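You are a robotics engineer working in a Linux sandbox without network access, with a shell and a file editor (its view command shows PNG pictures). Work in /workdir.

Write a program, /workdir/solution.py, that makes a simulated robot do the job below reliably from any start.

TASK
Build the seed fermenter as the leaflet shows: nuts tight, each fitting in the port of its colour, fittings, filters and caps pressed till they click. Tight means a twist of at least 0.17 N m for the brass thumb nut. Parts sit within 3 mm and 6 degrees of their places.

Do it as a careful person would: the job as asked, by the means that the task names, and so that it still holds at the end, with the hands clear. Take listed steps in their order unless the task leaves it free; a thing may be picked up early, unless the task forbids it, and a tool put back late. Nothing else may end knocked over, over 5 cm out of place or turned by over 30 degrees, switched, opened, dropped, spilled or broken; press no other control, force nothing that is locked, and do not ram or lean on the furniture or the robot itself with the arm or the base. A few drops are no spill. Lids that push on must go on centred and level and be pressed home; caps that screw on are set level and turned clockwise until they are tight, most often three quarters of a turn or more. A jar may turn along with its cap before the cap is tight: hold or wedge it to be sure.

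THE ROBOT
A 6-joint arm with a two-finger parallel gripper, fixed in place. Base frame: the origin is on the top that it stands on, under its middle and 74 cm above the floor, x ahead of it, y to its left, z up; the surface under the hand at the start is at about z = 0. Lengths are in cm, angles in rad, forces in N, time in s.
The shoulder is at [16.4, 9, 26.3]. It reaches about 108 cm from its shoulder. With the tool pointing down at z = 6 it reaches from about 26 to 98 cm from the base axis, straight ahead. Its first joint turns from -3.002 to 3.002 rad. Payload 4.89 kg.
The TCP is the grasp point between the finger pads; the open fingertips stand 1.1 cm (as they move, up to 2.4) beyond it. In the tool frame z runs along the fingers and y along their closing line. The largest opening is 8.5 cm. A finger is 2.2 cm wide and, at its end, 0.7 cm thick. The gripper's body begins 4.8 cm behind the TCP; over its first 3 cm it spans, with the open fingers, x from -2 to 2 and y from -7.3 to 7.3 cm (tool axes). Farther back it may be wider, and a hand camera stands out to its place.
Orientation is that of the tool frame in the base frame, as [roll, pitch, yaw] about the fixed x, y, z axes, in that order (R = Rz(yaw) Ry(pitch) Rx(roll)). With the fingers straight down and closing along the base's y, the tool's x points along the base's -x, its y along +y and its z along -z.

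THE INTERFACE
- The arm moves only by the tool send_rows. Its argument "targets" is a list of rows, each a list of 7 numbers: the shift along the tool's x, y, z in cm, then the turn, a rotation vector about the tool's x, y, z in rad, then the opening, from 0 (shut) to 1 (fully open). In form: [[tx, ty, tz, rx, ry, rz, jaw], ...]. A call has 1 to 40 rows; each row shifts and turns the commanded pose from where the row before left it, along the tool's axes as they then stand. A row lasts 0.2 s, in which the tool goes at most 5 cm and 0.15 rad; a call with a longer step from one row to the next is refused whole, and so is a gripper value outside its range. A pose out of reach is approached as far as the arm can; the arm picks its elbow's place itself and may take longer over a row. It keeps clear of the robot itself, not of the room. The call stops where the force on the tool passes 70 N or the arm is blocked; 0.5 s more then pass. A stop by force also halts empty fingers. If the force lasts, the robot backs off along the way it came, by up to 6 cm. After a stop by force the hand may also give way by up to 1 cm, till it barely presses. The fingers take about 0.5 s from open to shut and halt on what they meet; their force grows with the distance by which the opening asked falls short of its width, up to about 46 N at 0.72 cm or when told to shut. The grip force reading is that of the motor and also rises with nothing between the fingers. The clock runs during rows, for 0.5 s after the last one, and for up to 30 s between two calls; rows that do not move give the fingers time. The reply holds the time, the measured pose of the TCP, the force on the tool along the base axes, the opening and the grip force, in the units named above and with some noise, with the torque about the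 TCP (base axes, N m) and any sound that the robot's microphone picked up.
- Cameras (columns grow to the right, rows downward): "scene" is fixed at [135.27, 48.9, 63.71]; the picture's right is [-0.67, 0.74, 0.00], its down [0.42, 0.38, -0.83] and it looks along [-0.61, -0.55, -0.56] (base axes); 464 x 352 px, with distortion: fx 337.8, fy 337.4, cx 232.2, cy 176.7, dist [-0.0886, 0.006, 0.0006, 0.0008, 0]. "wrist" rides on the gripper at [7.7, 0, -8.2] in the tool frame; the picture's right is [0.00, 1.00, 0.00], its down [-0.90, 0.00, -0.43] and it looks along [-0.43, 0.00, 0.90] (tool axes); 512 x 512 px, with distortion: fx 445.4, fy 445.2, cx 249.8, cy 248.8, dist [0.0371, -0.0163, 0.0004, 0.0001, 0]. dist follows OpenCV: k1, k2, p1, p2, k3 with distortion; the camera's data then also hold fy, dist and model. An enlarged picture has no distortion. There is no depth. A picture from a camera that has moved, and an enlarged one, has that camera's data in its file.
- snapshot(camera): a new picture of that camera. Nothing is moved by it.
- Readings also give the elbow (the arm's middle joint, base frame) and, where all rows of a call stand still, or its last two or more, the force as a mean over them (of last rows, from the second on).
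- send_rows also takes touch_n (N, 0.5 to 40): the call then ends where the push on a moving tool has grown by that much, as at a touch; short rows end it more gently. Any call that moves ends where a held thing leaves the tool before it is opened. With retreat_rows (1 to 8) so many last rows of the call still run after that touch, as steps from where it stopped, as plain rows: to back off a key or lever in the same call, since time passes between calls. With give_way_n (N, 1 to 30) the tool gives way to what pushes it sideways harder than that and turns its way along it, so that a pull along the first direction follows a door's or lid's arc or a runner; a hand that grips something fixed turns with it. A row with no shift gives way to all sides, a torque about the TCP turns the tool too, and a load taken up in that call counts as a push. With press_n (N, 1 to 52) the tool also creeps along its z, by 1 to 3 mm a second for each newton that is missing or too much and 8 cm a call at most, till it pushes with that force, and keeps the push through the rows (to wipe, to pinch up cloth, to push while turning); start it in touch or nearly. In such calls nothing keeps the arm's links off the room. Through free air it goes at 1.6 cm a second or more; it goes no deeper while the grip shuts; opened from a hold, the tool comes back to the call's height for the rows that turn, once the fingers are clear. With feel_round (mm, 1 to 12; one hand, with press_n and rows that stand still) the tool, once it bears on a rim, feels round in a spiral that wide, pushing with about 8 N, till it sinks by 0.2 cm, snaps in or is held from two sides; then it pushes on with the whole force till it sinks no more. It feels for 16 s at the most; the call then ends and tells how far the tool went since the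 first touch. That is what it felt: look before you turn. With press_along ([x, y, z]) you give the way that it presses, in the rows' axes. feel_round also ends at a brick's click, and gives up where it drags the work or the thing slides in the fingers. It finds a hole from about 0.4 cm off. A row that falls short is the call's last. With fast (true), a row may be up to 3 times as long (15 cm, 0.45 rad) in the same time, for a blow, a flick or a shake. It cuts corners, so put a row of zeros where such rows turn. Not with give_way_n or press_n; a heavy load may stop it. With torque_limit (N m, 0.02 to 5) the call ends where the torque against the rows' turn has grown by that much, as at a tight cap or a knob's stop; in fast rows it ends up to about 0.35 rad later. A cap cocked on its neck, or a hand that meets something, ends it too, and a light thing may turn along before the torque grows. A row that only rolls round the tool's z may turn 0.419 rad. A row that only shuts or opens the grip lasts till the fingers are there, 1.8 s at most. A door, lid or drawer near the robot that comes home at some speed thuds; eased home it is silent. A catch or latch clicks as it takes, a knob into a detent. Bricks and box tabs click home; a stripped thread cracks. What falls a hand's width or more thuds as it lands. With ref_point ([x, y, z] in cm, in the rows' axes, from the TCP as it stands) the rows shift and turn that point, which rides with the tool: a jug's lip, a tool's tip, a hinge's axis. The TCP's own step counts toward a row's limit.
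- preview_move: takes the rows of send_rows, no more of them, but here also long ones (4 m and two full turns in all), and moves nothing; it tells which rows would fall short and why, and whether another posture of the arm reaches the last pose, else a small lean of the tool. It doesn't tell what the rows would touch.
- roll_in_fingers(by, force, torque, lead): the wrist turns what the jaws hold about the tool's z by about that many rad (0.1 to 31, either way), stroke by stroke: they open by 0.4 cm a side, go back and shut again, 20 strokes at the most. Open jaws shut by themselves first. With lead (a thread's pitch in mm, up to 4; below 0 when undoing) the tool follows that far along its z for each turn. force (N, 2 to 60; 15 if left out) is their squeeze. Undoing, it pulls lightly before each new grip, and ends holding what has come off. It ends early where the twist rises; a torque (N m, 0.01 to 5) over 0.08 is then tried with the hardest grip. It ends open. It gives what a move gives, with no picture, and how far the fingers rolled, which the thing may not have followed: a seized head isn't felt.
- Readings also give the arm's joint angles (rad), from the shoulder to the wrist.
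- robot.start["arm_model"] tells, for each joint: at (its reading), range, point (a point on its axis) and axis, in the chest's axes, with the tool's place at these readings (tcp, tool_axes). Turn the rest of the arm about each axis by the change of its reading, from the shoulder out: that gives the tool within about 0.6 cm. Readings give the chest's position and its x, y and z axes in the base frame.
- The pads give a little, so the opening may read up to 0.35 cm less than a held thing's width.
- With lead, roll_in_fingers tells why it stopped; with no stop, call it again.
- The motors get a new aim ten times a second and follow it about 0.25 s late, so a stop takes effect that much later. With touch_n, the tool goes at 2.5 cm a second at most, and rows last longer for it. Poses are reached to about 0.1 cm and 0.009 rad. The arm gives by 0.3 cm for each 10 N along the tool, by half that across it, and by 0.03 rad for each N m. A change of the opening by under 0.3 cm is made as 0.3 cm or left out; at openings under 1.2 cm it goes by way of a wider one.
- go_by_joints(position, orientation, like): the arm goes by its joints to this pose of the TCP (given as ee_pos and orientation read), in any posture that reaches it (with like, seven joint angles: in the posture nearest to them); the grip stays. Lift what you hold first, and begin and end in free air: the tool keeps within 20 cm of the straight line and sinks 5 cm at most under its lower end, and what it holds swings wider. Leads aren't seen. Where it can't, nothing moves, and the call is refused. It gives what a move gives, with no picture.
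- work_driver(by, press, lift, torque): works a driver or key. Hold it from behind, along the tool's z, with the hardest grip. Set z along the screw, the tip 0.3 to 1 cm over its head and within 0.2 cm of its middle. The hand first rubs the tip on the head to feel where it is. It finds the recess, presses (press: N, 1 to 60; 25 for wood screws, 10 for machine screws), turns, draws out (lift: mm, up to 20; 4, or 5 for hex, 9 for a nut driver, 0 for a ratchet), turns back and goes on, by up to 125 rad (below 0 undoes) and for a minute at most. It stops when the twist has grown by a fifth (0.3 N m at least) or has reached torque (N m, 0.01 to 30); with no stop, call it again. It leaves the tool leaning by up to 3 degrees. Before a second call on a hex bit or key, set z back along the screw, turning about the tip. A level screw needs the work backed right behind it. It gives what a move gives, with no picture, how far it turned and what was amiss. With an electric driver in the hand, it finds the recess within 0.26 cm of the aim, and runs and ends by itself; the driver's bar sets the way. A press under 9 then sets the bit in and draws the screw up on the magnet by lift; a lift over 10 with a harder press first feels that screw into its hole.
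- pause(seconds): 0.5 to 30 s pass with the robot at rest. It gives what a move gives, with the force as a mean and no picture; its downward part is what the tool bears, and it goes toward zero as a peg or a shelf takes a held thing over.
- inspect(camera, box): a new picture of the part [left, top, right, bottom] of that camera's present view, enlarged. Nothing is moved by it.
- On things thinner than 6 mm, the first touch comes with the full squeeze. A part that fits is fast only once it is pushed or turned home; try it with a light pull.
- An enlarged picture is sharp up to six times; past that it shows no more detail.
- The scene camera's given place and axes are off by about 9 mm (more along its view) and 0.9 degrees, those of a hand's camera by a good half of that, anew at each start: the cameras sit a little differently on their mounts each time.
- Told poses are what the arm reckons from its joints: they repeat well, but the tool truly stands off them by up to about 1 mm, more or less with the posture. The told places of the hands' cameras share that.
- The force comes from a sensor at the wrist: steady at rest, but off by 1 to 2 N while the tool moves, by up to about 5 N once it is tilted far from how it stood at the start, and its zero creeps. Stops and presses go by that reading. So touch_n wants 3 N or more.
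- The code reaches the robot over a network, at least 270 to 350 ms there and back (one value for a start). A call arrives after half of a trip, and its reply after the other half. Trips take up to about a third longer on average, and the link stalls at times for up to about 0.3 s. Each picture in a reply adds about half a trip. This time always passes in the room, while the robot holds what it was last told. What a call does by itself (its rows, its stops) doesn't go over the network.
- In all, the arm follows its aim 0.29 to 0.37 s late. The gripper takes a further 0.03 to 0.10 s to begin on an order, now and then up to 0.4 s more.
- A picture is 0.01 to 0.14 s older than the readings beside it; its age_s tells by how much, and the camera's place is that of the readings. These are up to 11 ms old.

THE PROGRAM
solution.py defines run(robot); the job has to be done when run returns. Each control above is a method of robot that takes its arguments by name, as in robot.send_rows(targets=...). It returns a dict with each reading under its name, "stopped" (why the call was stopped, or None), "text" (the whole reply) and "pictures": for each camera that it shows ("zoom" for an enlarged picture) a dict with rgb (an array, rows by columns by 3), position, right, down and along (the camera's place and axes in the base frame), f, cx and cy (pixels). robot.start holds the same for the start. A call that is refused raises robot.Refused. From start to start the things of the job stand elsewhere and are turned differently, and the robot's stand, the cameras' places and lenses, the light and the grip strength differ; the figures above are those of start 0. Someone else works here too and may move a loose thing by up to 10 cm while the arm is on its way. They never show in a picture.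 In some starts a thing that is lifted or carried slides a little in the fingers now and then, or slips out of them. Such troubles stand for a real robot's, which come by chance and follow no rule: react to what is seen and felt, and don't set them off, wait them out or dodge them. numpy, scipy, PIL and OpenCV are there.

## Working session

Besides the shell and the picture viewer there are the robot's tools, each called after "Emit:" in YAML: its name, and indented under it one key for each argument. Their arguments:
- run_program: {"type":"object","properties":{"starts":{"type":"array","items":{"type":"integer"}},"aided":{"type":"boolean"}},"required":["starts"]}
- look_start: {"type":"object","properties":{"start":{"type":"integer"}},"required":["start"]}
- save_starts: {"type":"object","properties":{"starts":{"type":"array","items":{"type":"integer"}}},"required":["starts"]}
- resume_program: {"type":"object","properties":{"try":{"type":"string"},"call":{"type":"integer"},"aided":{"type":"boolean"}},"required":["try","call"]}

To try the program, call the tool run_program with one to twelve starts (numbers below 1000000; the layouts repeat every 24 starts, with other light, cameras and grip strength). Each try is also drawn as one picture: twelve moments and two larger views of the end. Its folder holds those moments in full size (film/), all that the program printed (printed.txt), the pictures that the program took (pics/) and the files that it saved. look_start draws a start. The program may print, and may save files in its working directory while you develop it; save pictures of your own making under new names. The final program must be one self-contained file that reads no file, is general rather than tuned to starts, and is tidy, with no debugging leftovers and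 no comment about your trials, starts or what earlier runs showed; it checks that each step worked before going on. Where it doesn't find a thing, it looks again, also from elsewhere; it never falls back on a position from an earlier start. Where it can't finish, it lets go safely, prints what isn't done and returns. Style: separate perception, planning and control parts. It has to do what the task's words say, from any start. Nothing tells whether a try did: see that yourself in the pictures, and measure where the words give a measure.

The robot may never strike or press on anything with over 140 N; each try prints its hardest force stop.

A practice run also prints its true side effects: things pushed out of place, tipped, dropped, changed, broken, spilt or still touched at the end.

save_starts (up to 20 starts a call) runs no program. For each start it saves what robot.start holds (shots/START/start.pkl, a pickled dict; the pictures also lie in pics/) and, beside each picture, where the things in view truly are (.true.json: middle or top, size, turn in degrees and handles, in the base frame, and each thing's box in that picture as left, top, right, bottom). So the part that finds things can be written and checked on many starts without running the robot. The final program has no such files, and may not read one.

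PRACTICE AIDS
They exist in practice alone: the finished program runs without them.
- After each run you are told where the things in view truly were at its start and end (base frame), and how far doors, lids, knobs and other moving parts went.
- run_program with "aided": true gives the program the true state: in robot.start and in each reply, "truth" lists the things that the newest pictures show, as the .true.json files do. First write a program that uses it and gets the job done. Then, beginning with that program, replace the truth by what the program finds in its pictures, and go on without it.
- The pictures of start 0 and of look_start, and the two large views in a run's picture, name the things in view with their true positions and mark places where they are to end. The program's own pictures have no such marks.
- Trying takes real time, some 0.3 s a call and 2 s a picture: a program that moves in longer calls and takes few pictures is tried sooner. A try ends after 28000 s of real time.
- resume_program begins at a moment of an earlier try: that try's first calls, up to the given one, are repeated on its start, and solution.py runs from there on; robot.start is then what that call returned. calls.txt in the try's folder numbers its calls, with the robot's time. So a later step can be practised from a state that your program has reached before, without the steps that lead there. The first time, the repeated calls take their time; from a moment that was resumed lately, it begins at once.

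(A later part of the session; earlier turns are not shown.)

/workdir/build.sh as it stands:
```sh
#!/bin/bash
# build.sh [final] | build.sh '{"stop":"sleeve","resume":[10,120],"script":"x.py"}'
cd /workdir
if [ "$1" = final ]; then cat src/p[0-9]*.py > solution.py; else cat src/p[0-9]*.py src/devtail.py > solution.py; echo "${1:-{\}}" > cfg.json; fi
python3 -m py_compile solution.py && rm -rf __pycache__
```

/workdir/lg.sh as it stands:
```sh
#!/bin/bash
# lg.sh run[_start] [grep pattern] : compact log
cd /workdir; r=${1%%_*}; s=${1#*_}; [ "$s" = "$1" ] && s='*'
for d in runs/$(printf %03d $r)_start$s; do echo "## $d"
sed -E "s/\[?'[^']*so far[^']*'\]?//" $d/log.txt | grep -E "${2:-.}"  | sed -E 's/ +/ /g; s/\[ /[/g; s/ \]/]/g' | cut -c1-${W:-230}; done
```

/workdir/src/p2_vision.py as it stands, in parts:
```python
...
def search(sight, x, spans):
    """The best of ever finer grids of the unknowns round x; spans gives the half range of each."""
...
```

View /workdir/v/a.png

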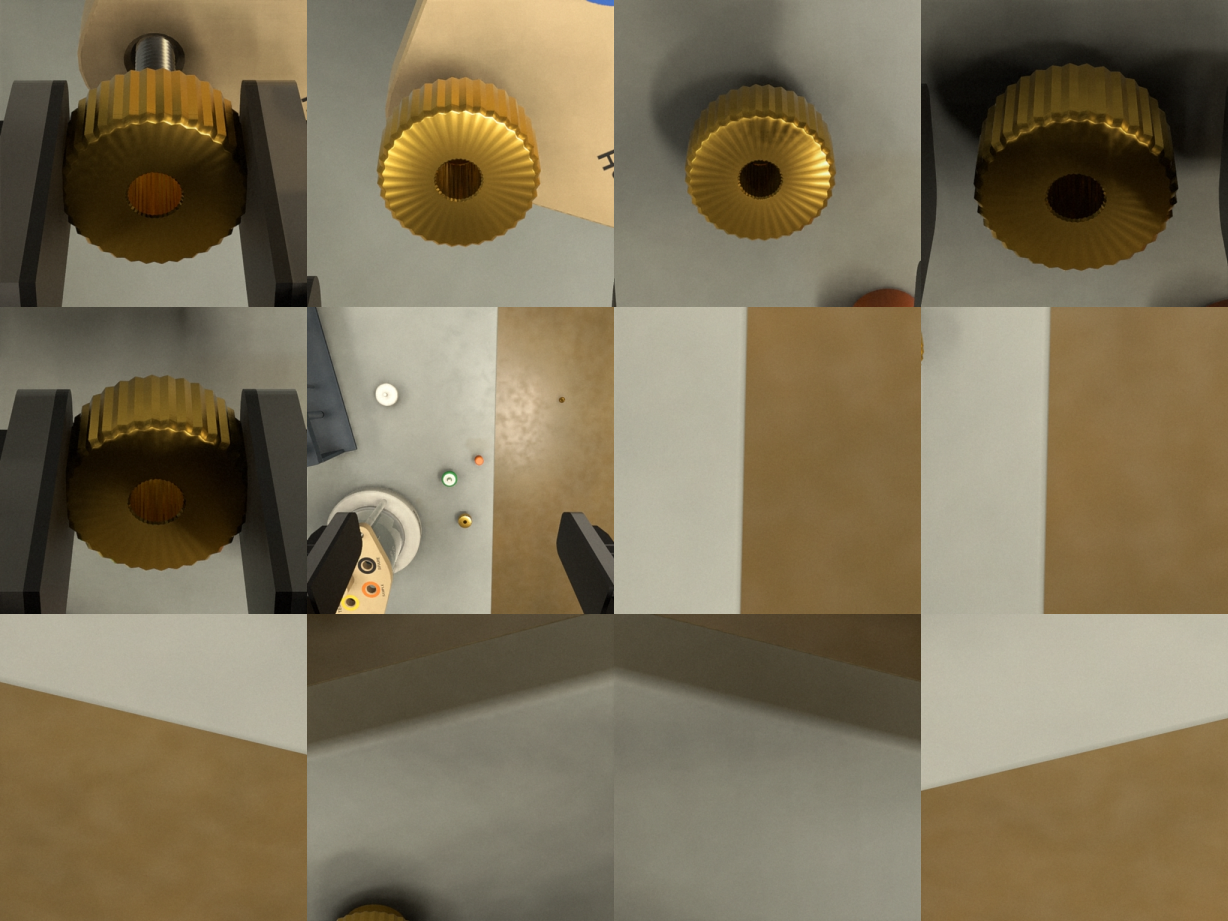

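```bash
cd /workdir && ./build.sh '{"stop": 8}' && cat x5.py && cat dev2.py | head -70
```

```text
# full build (without running the nuts down) in which each part is dropped once on its way
shop, arm, eye, P = job.shop, job.arm, job.eye, job.planner
def main(job=job, shop=shop, arm=arm, P=P):
    rng = np.random.default_rng(CFG.get('seed', 0)); armed = set(); travel = shop.travel
    def dropping(goal):
        if shop.load and shop.load[0] in armed:
            part, held = shop.load; armed.discard(part)
            path = P.route(arm.pose, goal, arm.opening, shop.load)
            ks = [i for i, p in enumerate(path) if i >= 1 and (part.kind not in (TURBINE, SLEEVE, IMPELLER, SPINDLE_CAP) or norm((p - shop.thing(VESSEL).pose)[:2, 3]) > 8)] or [1]
            k = ks[int(len(ks) * rng.uniform(0.1, 0.6))]
            def send(rows, **o):
                rows = list(rows)
                while len(rows) > 40: Arm.send(arm, rows[:20]); rows = rows[20:]
                return arm.note(arm.call('send_rows', targets=[[*map(float, r), 0.0 if i < len(rows) - 2 else 0.6] for i, r in enumerate(rows)]))
            arm.send = send; arm.follow(path[:k + 1]); del arm.send
            log('DROPPED', part.kind.name, (arm.pose @ held)[:3, 3].round(1), '%d/%d' % (k, len(path))); arm.grip(0); shop.check_grip()
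        return travel(goal)
    shop.travel = dropping
    job.attempt(job.prepare); failed = set()
    for action, part, seat in job.steps():
        if action in (job.run_down, job.tighten) or seat.holder in failed or (failed and part.kind in (SLEEVE, IMPELLER, SPINDLE_CAP)):
            DEV['step'] += 1
            if action not in (job.run_down, job.tighten): failed.add(part)
            continue
        if rng.uniform() < CFG.get('share', {}).get(part.kind.name, 1): armed.add(part)
        try: job.attempt(action, part, seat); log('DONE', part.kind.name)
        except Trouble as t:
            log('FAILED', part.kind.name, t, truth_of(part.kind)); failed.add(part)
            try: job.free_hand()
            except Trouble: shop.load = None
            job.astray.clear(); arm.grip(FULL_OPENING)
            if shop.base.pose is None: return
main()
import pickle,glob,time,os,sys,json
import numpy as np,cv2
np.set_printoptions(suppress=True,linewidth=200,precision=3)
for f in sorted(glob.glob('/workdir/src/p[0-9]*.py')): exec(compile(open(f).read(),f,'exec'))
def last(k=1): return sorted(glob.glob('/workdir/runs/*'))[-k]
def rundir(run=None): return last() if run is None else glob.glob('/workdir/runs/%03d_*'%run)[0] if isinstance(run,int) else '/workdir/runs/%03d_start%d'%run if isinstance(run,tuple) else run
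def load(run=None): return pickle.load(open(rundir(run)+'/shots.pkl','rb'))
def show(ims,cols=4,size=400,out='/workdir/v/a.png',labels=None):
    rows=(len(ims)+cols-1)//cols
    M=np.zeros((rows*size,cols*size,3),np.uint8)
    for k,i in enumerate(ims):
        if isinstance(i,dict): i=i['rgb']
        if hasattr(i,'rgb'): i=i.rgb
        s=size/max(i.shape[:2]); i=cv2.resize(np.ascontiguousarray(i),None,fx=s,fy=s,interpolation=cv2.INTER_AREA if s<1 else cv2.INTER_CUBIC)[:size,:size].copy()
        if labels: cv2.putText(i,str(labels[k]),(3,14),0,0.45,(255,255,0),1)
        M[k//cols*size:k//cols*size+i.shape[0],k%cols*size:k%cols*size+i.shape[1]]=i
    cv2.imwrite(out,M[...,::-1])
def overlay(eye,shape,pose,view,others=()):
    s=Sight(view,shape,lambda x:np.linalg.inv(eye.camera(view))@pose,eye.veil(view,others))
    im=cv2.resize(view.rgb,None,fx=2,fy=2,interpolation=cv2.INTER_CUBIC)
    if s.linearise(np.zeros(1)):
        o,w=s.offsets(0.02)
        for u,o,w,sc in zip(s.at,o,w,s.scale):
            cv2.circle(im,tuple(np.round((u*2+0.5)*8).astype(int)),20,(0,255,0) if w>0.3 and abs(o)<max(1.3/sc,0.02) else (255,0,255),-1,cv2.LINE_AA,3)
    return im
def _all(path):
    out=[]
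    with open(path,'rb') as f:
        while True:
            try: out.append(pickle.load(f))
            except EOFError: return out
def views(run=None):
    V={}
    for d in _all(rundir(run)+'/views.pkl'):
        v=View.__new__(View); vars(v).update(d); v.tensors={}; V[v.n]=v
    return V
def fits(run=None): return _all(rundir(run)+'/fits.pkl')
KIND={k.name:k for k in (*ALL_PARTS,RACK)}
def eye_for(v):
    e=Eye.__new__(Eye); e.mount=v.mount; e.bench=v.bench; e.bench_colour=v.bench_colour; return e
def show_fits(run,ns,cols=4,size=480):
    V=views(run); ims=[];L=[]
    for n in ns:
        F=[f for f in fits(run) if n in f['views'] and f['name'] in KIND]; v=V[n]
        if not F: ims.append(v.rgb); L.append(str(n)); continue
        f=F[-1] if len(F)<4 else max(F,key=lambda f:f['q']); e=eye_for(v); e.mount=f['mount']
        ims.append(overlay(e,KIND[f['name']].whole if f.get('whole') else KIND[f['name']].shape,f['pose'],v,[Thing(KIND[k],p) for k,p in f['others']])); L.append('%d %s %.2f'%(n,f['name'],f['q']))
    show(ims,cols,size,labels=L)
def job_at(run,call):
    st=pickle.load(open(rundir(run)+'/ck%04d.pkl'%call,'rb'))
    class R: start=st['start']
    s=Builder(R)
    for t, d in zip(s.shop.things, st['things']): vars(t).update(d)
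    vars(s.eye).update(st['eye']); vars(s.arm).update(st['arm'])
    s.ports = {k: st['ports'][k.name] for k in PORT_FITTINGS}
    s.shop.load = st['load'] and (s.shop.things[st['load'][0]], st['load'][1])
    return s
```

Emit:
run_program:
  starts: [12,14]

```text
start 12: the program ran to its end; ended at 559 s after 300 calls; force stops 0; side effects: none; picture: runs/040_start12/film.png
truly, at the start (base frame, cm): fermenter vessel middle [71.5, 0.8, 7.5], turned -164.0 degrees; steel turbine middle [75.9, 14.9, 1.2], turned -175.0 degrees; white spacer sleeve middle [94.8, 14.3, 1.0], turned 151.0 degrees; teal impeller middle [97.8, 8.5, 1.2], turned 155.0 degrees; red seal ring middle [110.2, -2.3, 0.6], turned -163.0 degrees; beige head plate middle [92.7, -4.8, 1.7], turned 161.0 degrees; purple spindle cap middle [108.9, 10.8, 0.7], turned -158.0 degrees; brass thumb nut middle [58.7, 6.2, 0.9], turned 169.0 degrees; brass thumb nut middle [55.8, -5.4, 0.9], turned -150.0 degrees; brass thumb nut middle [51.6, -0.5, 0.9], turned -144.0 degrees; red acidity probe middle [32.8, -13.4, 7.1], turned 174.0 degrees; blue oxygen probe middle [50.3, -15.2, 7.1], turned 174.0 degrees; yellow temperature sensor middle [37.2, -13.8, 7.0], turned 174.0 degrees; green air sparger middle [28.4, -12.9, 7.5], turned 174.0 degrees; orange sample pipe middle [45.9, -14.8, 7.0], turned 174.0 degrees; black blanking bung middle [54.7, -15.7, 9.8], turned 174.0 degrees
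truly, at the end (base frame, cm): fermenter vessel middle [71.5, 0.8, 7.5], turned -164.0 degrees; steel turbine middle [71.6, 0.8, 5.2], turned -165.0 degrees; teal impeller middle [71.3, 0.7, 9.6], turned -164.0 degrees; red seal ring middle [71.6, 0.8, 12.2], turned -167.0 degrees; beige head plate middle [71.8, -0.3, 14.5], turned -164.0 degrees; brass thumb nut middle [76.5, 5.1, 15.4], turned 170.0 degrees; brass thumb nut middle [73.4, -5.6, 15.4], turned 128.0 degrees; blue oxygen probe middle [50.3, -15.2, 7.1], turned 174.0 degrees; orange sample pipe middle [45.9, -14.8, 7.0], turned 174.0 degrees; black blanking bung middle [54.7, -15.7, 9.8], turned 174.0 degrees; green inlet filter middle [67.0, 15.1, 1.5], turned -150.0 degrees; finned condenser middle [41.5, -14.3, 11.2], turned 174.0 degrees; white exhaust filter middle [45.7, 9.7, 1.5], turned -152.0 degrees; fermenter leaflet middle [91.7, -32.4, 13.3], turned 171.0 degrees; probe holder middle [41.5, -14.3, 4.6], turned 174.0 degrees

start 14: the program ran to its end; ended at 479 s after 265 calls; force stops 0; side effects: none; picture: runs/040_start14/film.png
truly, at the start (base frame, cm): fermenter vessel middle [69.5, -0.8, 7.5], turned -175.0 degrees; steel turbine middle [94.0, -0.3, 1.2], turned 156.0 degrees; white spacer sleeve middle [87.2, 2.1, 1.0], turned -147.0 degrees; teal impeller middle [99.6, 9.8, 1.2], turned -171.0 degrees; red seal ring middle [107.7, -2.2, 0.6], turned 170.0 degrees; beige head plate middle [90.2, -15.4, 1.7], turned -171.0 degrees; purple spindle cap middle [109.1, 13.1, 0.7], turned 166.0 degrees; brass thumb nut middle [67.5, 14.9, 0.9], turned 154.0 degrees; brass thumb nut middle [53.3, 5.0, 0.9], turned -161.0 degrees; brass thumb nut middle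 [52.8, 14.9, 0.9], turned -161.0 degrees; red acidity probe middle [31.8, -11.7, 7.1], turned -169.0 degrees; blue oxygen probe middle [49.0, -8.2, 7.1], turned -169.0 degrees; yellow temperature sensor middle [36.1, -10.9, 7.0], turned -169.0 degrees; green air sparger middle [27.5, -12.6, 7.5], turned -169.0 degrees; orange sample pipe middle [44.7, -9.1, 7.0], turned -169.0 degrees; black blanking bung middle [53.4, -7.4, 9.8], turned -169.0 degrees
truly, at the end (base frame, cm): fermenter vessel middle [69.5, -0.8, 7.5], turned -175.0 degrees; steel turbine middle [69.5, -0.8, 5.2], turned 121.0 degrees; teal impeller middle [69.2, -0.8, 9.6], turned -175.0 degrees; red seal ring middle [69.5, -0.8, 12.2], turned 169.0 degrees; beige head plate middle [69.6, -1.7, 14.5], turned -175.0 degrees; brass thumb nut middle [75.2, 2.5, 15.4], turned 142.0 degrees; brass thumb nut middle [70.1, -7.3, 15.4], turned 168.0 degrees; brass thumb nut middle [52.8, 14.9, 0.9], turned -161.0 degrees; red acidity probe middle [31.8, -11.7, 7.1], turned -169.0 degrees; blue oxygen probe middle [49.0, -8.2, 7.1], turned -169.0 degrees; yellow temperature sensor middle [36.1, -10.9, 7.0], turned -169.0 degrees; green air sparger middle [27.5, -12.6, 7.5], turned -169.0 degrees; orange sample pipe middle [44.7, -9.1, 7.0], turned -169.0 degrees; black blanking bung middle [53.4, -7.4, 9.8], turned -169.0 degrees; green inlet filter middle [59.8, 12.3, 1.5], turned 159.0 degrees; orange sample cap middle [56.8, 17.3, 0.9], turned 163.0 degrees
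```

```bash
cd /workdir && W=170 ./lg.sh 40 'TROUBLE|EXAMINE|UPTURN|DRAG|CHECKPOINT|left the tool'; grep -h "left the tool" runs/03[1267]_start*/log.txt | sed -E 's/ +/ /g' | cut -c1-150 | grep -v torque_limit | head -40
```

```text
## runs/040_start12
[65|63] == CHECKPOINT 0 thread_on turbine real 63s t 94.0
[87|88] == CHECKPOINT 1 thread_on sleeve real 88s t 130.7
[107|112] == CHECKPOINT 2 thread_on impeller real 112s t 164.4
[127|137] == CHECKPOINT 3 click_in spindle cap real 137s t 197.9
[150|173] == CHECKPOINT 4 lay_on seal ring real 173s t 237.0
[169|203] == CHECKPOINT 5 lay_on head plate real 203s t 270.2
[190|232] == CHECKPOINT 6 set_nut thumb nut real 232s t 307.8
[200|242] send_rows 11 [-15.47 -8.34 -15.49] {} -> z 19.82 F [0.4, -0.5, -0.2] T [0.05, 0.05, 0.02] o 0.0 g 44.2 stopped in row 5: the held thing left the tool; the comma
[200|242] !! TROUBLE the thumb nut is not where it was
[210|272] EXAMINE thumb nut [53.8 -9.1 0.7] lean 177 low -0.23 q 0.70 []
[210|273] UPTURN thumb nut (55, -23, '[89. -5.2 1.2] lean 100 low -0.11')
[235|332] EXAMINE thumb nut [89. -6.2 1.1] lean 88 low -0.07 q 0.71 []
[235|334] UPTURN thumb nut (-20, 51, '[94. -9.9 0.9] lean 17 low -0.11')
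[260|392] EXAMINE thumb nut [94.1 -9.5 0.7] lean 0 low -0.11 q 0.77 []
[281|429] == CHECKPOINT 7 set_nut thumb nut real 429s t 530.0
[300|453] == CHECKPOINT 8 set_nut thumb nut real 453s t 558.0
## runs/040_start14
[68|67] == CHECKPOINT 0 thread_on turbine real 67s t 90.3
[88|92] == CHECKPOINT 1 thread_on sleeve real 92s t 128.3
[108|115] == CHECKPOINT 2 thread_on impeller real 115s t 160.6
[128|143] == CHECKPOINT 3 click_in spindle cap real 143s t 197.0
[155|188] == CHECKPOINT 4 lay_on seal ring real 188s t 240.1
[174|219] == CHECKPOINT 5 lay_on head plate real 219s t 274.8
[195|247] == CHECKPOINT 6 set_nut thumb nut real 247s t 312.6
[198|250] !! TROUBLE the thumb nut is not where it was
[210|286] EXAMINE thumb nut [59.6 -1.3 0.8] lean 0 low -0.08 q 0.81 []
[210|291] UPTURN thumb nut None
[210|293] DRAG thumb nut (array([59.041, -0.318, 3.985]), array([0.372, -0.644, -0.669]), array([-2. , 3.464, 0.])) 1s
[227|339] EXAMINE thumb nut [59.1 -0.5 1.] lean 53 low -0.11 q 0.71 []
[246|369] == CHECKPOINT 7 set_nut thumb nut real 369s t 450.2
[265|394] == CHECKPOINT 8 set_nut thumb nut real 394s t 478.7
[217|376] send_rows 11 [-15.13 -10.75 -15.45] {} -> z 17.28 F [-0.1, 0.4, -0.1] T [-0.06, 0.01, 0.0] o 0.0 g 41.9 stopped in row 4: the held thing lef
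[262|523] send_rows 6 [ 0.01 0.01 -2.5 ] {'touch_n': 12} -> z 5.34 F [-0.1, 0.4, -0.5] T [-0.07, -0.01, -0.03] o 0.0 g 33.8 stopped in row 6: the held
[135|221] send_rows 16 [-30.55 1.9 -20.45] {} -> z 22.05 F [-0.5, 0.4, 0.6] T [-0.05, -0.06, -0.04] o 0.0 g 52.2 stopped in row 9: the held thing left
[155|269] send_rows 27 [ 3.46 -0.22 0.57] {} -> z 10.70 F [-1.0, 2.4, 0.2] T [-0.31, -0.1, -0.09] o 0.0 g 51.8 stopped in row 11: the held thing left 
[301|595] send_rows 10 [-12.93 7.09 -15.47] {} -> z 21.97 F [0.1, 0.1, 0.3] T [-0.01, 0.0, 0.0] o 0.0 g 45.5 stopped in row 9: the held thing left the
[204|378] send_rows 5 [ 0. -0.02 -2.5 ] {'touch_n': 12} -> z 5.35 F [0.1, -0.1, 0.3] T [0.02, 0.0, 0.02] o 0.0 g 59.6 stopped in row 5: the held thing
[156|280] send_rows 19 [-22.84 -14.76 -30.87] {} -> z 19.18 F [-0.1, 0.2, -0.6] T [-0.03, -0.04, -0.02] o 0.0 g 37.6 stopped in row 4: the held thing 
[91|146] send_rows 11 [-15.68 -18.54 -11.81] {} -> z 21.33 F [-0.8, 0.5, -0.6] T [-0.09, -0.09, 0.0] o 0.0 g 50.0 stopped in row 8: the held thing lef
[111|186] send_rows 22 [-15.09 4.75 -1.12] {} -> z 9.44 F [-1.0, 1.8, -0.2] T [-0.19, -0.06, -0.02] o 0.0 g 50.7 stopped in row 14: the held thing lef
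[157|284] send_rows 19 [-26.03 -15.56 -28.29] {} -> z 18.23 F [-0.2, -1.6, 0.6] T [0.17, 0.07, 0.11] o 0.0 g 37.4 stopped in row 4: the held thing lef
[157|281] send_rows 19 [-24.86 -14.03 -29.32] {} -> z 20.46 F [-0.5, -0.7, -1.2] T [0.06, -0.12, -0.04] o 0.0 g 40.7 stopped in row 5: the held thing 
[68|103] send_rows 6 [-0.01 0. -2.5 ] {'touch_n': 12} -> z 6.48 F [0.0, 0.0, 0.0] T [0.03, 0.03, -0.01] o 0.0 g 44.7 stopped in row 6: the held thing 
[229|373] send_rows 11 [-11.43 -15.08 -15.41] {} -> z 21.59 F [0.7, -0.1, 0.1] T [-0.01, 0.11, 0.0] o 0.0 g 49.7 stopped in row 7: the held thing left
[240|412] send_rows 7 [ -8.86 9.65 -15.51] {} -> z 17.00 F [0.3, -0.8, -0.6] T [0.1, 0.02, -0.02] o 0.0 g 45.6 stopped in row 5: the held thing left t
[577|1957] send_rows 16 [-39.27 -9.37 -6.14] {} -> z 37.56 F [-0.5, -0.2, -0.8] T [0.03, -0.11, -0.01] o 0.0 g 33.8 stopped in row 10: the held thing 
[544|1713] send_rows 8 [ 0.04 0. -7.1 ] {} -> z 18.83 F [1.1, -0.4, -1.5] T [0.05, 0.14, 0.04] o 0.0 g 51.6 stopped in row 5: the held thing left the 
```

```bash
cd /workdir && cat > a_.py <<'E'
import glob,re,numpy as np
rows=[]
for f in sorted(glob.glob('runs/0*/log.txt')):
    L=open(f).read().split('\n'); 
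    for i,l in enumerate(L):
        m=re.search(r'DROPPED (.*?) \[(.*?)\]',l)
        if not m: continue
        p=np.array(m[2].split(),float); res=None
        for k in L[i+1:]:
            if 'DROPPED' in k or 'DONE' in k: break
            e=re.search(r'EXAMINE %s \[(.*?)\] lean (\d+)'%m[1],k)
            if e: res=np.array(e[1].split(),float); break
            if 'FAILED' in k: res='F'+k[k.index('FAILED')+6:][:120]; break
        rows.append((f[5:17],m[1],p,res))
print(len(rows))
import collections
by=collections.defaultdict(list)
for f,n,p,r in rows:
    if isinstance(r,str): print(f,p,r)
    elif r is not None: by[n].append((p[2],np.hypot(*(r-p)[:2])))
for n,v in by.items():
    v=np.array(sorted(v)); print(n,' '.join('%.0f:%.0f'%tuple(x) for x in v))
E
python3 a_.py
```

```text
278
026_start2/l [99.322 12.201 18.489] F spindle cap there is no place to look from
026_start2/l [ 64.589 -26.663  31.977] F air sparger the air sparger is not found
028_start1/l [ 62.5 -15.5  27.7] F oxygen probe the oxygen probe is not found [('blue oxygen probe', [65.3, -20.9, 0.8], 88)]
028_start1/l [74.7 -7.4 24.9] F temperature sensor the temperature sensor is not found [('yellow temperature sensor', [75.1, -23.1, 1.2], 94)]
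028_start1/l [ 61.1 -14.9  24.3] F condenser the condenser is not found []
028_start2/l [ 51.7 -20.8  28.7] F acidity probe the arm does not get there [('red acidity probe', [37.3, -36.3, 0.8], 88)]
028_start3/l [97.1 13.1 17.6] F spindle cap the spindle cap is not found [('purple spindle cap', [92.0, 59.3, -73.3], 90)]
028_start3/l [74.5 -6.9 25.1] F acidity probe the acidity probe is not found [('red acidity probe', [74.6, -6.6, 14.8], 88)]
028_start5/l [70.  -5.1 14.8] F seal ring the seal ring is not found [('red seal ring', [76.6, -3.6, 8.4], 76)]
028_start7/l [76.5  4.  17.9] F turbine the turbine is not found [('steel turbine', [136.5, 20.6, -72.8], 0)]
028_start7/l [73.7 -1.3 18.6] F head plate the head plate is not found [('beige head plate', [79.5, -2.0, 5.6], 68)]
028_start9/l [70.6 -0.1 17.3] F seal ring the seal ring is not found [('red seal ring', [84.2, -3.3, 1.5], 171)]
028_start9/l [ 46.8 -10.7  31.6] F temperature sensor the temperature sensor is not found [('yellow temperature sensor', [37.4, -10.1, 7.0], 0)]
035_start0/l [96.2  6.8 18.1] F impeller the impeller is not found [('teal impeller', [110.9, 4.5, 1.2], 0)]
035_start0/l [ 48.3 -18.6  29.1] F acidity probe the acidity probe is not found [('red acidity probe', [9.8, 5.6, 0.7], 88)]
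035_start0/l [ 48.  -20.4  22.8] F condenser the condenser is not found []
035_start1/l [86.  15.2 13.7] F turbine the turbine is not found [('steel turbine', [-71.2, -56.1, -72.8], 180)]
035_start1/l [ 57.6 -16.7  24.3] F condenser the condenser is not found []
035_start2/l [73.1 13.9 13.8] F turbine the turbine is not found [('steel turbine', [85.4, 27.2, -27.8], 40)]
035_start2/l [ 38.  -24.7  29.3] F air sparger the air sparger is not found [('green air sparger', [35.3, -25.3, 7.5], 0)]
035_start3/l [94.6  8.2 18.4] F spindle cap the spindle cap is not found [('purple spindle cap', [59.6, 145.8, -73.3], 89)]
035_start3/l [66.8 -4.9 18.8] F thumb nut the thumb nut is not found [('brass thumb nut', [68.9, -21.1, -72.8], 90), ('brass thumb nut', [51.2, 5.4, 0.
035_start3/l [ 44.3 -12.3  32.4] F temperature sensor the temperature sensor is not found [('yellow temperature sensor', [38.2, -10.1, 1.5], 91)]
035_start4/l [107.5   4.1  17.8] F spindle cap the spindle cap is not found [('purple spindle cap', [128.0, 1.9, 0.7], 180)]
035_start7/l [ 60.3 -12.6  30.7] F sample pipe the sample pipe is not found [('orange sample pipe', [62.3, -20.9, 0.9], 90)]
035_start7/l [ 51.  -17.   23.6] F condenser the condenser is not found []
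035_start8/l [53.7  6.2 26.4] F inlet filter the inlet filter is not found []
035_start9/l [104.1   6.3  18.2] F spindle cap the spindle cap is not found [('purple spindle cap', [60.5, 100.5, -73.3], 0)]
035_start9/l [63.2  1.4 19.5] F thumb nut the thumb nut is not found [('brass thumb nut', [71.5, -6.6, 15.4], 0), ('brass thumb nut', [51.2, 1.4, 0.9],
sleeve 10:0 14:0 14:0 14:0 14:0 14:2 14:2 14:3 18:0 18:7 18:0 18:7 18:10 18:8 19:5
oxygen probe 27:5 27:0 27:0 27:17 27:4 28:8 29:0 29:0 29:12 29:3 29:7 29:4 29:5
thumb nut 8:0 10:0 10:2 11:4 12:0 12:0 12:1 12:7 12:0 12:0 12:1 12:3 12:3 12:0 13:1 13:3 15:0 15:0 15:4 15:6 15:14 15:15 16:5 16:18 16:9 16:16 18:4 18:13 18:2 18:2 19:0 19:7 19:0 19:4 19:4 19:4 19:5 19:15 19:26 19:25 19:8 20:4 20:4 20:5 20:7 20:9 20:3 20:2 20:9
inlet filter 14:1 17:0 17:3 18:11 18:8 21:0 22:4 24:2 24:4 24:8
turbine 10:2 12:0 14:0 14:0 14:4 14:9 18:0 18:1 18:10 18:20 18:0 18:4 18:7 18:21 18:22
blanking bung 9:3 18:31 19:8 20:0 20:11 20:7 20:6 20:7 20:6 20:7 20:5 20:6 20:8 20:4 21:4 21:8
sample cap 13:2 13:2 17:0 17:6 18:8 18:16 18:12 21:0 21:10 21:4 22:0 23:7 24:0
head plate 14:0 14:0 18:0 18:3 18:3 18:2 18:3 18:5 18:5 18:4 18:9 19:3
exhaust filter 17:0 18:4 18:6 24:0 24:15 25:3 25:4 26:18 27:10
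impeller 10:0 10:0 14:0 14:0 14:8 14:10 17:1 18:7 18:16 19:5 19:4 19:5 19:6
condenser 22:3 23:9 23:28 24:3 24:4 25:7 25:7 25:7 26:4
temperature sensor 19:12 28:0 28:0 30:6 30:3 30:9 30:6 30:13 31:6 32:19 33:2 34:9
sample pipe 19:16 27:12 29:0 29:2 30:0 30:3 30:3 30:5 30:7 30:3 31:17 32:6 32:5
acidity probe 26:2 28:2 28:3 29:15 29:23 29:5 30:5 30:6 30:19 31:10 32:27 33:9
spindle cap 14:4 14:5 14:1 18:17 18:15 18:4 18:8 19:12 19:3 20:3
air sparger 30:15 30:2 31:9 31:5 31:18 32:8 32:9 32:8 32:11 32:12 33:10 33:8
seal ring 17:1 17:1 18:0 18:3 18:8 18:2 18:4 18:2 19:3 19:5 19:6 19:4 19:3 19:4 20:4
```

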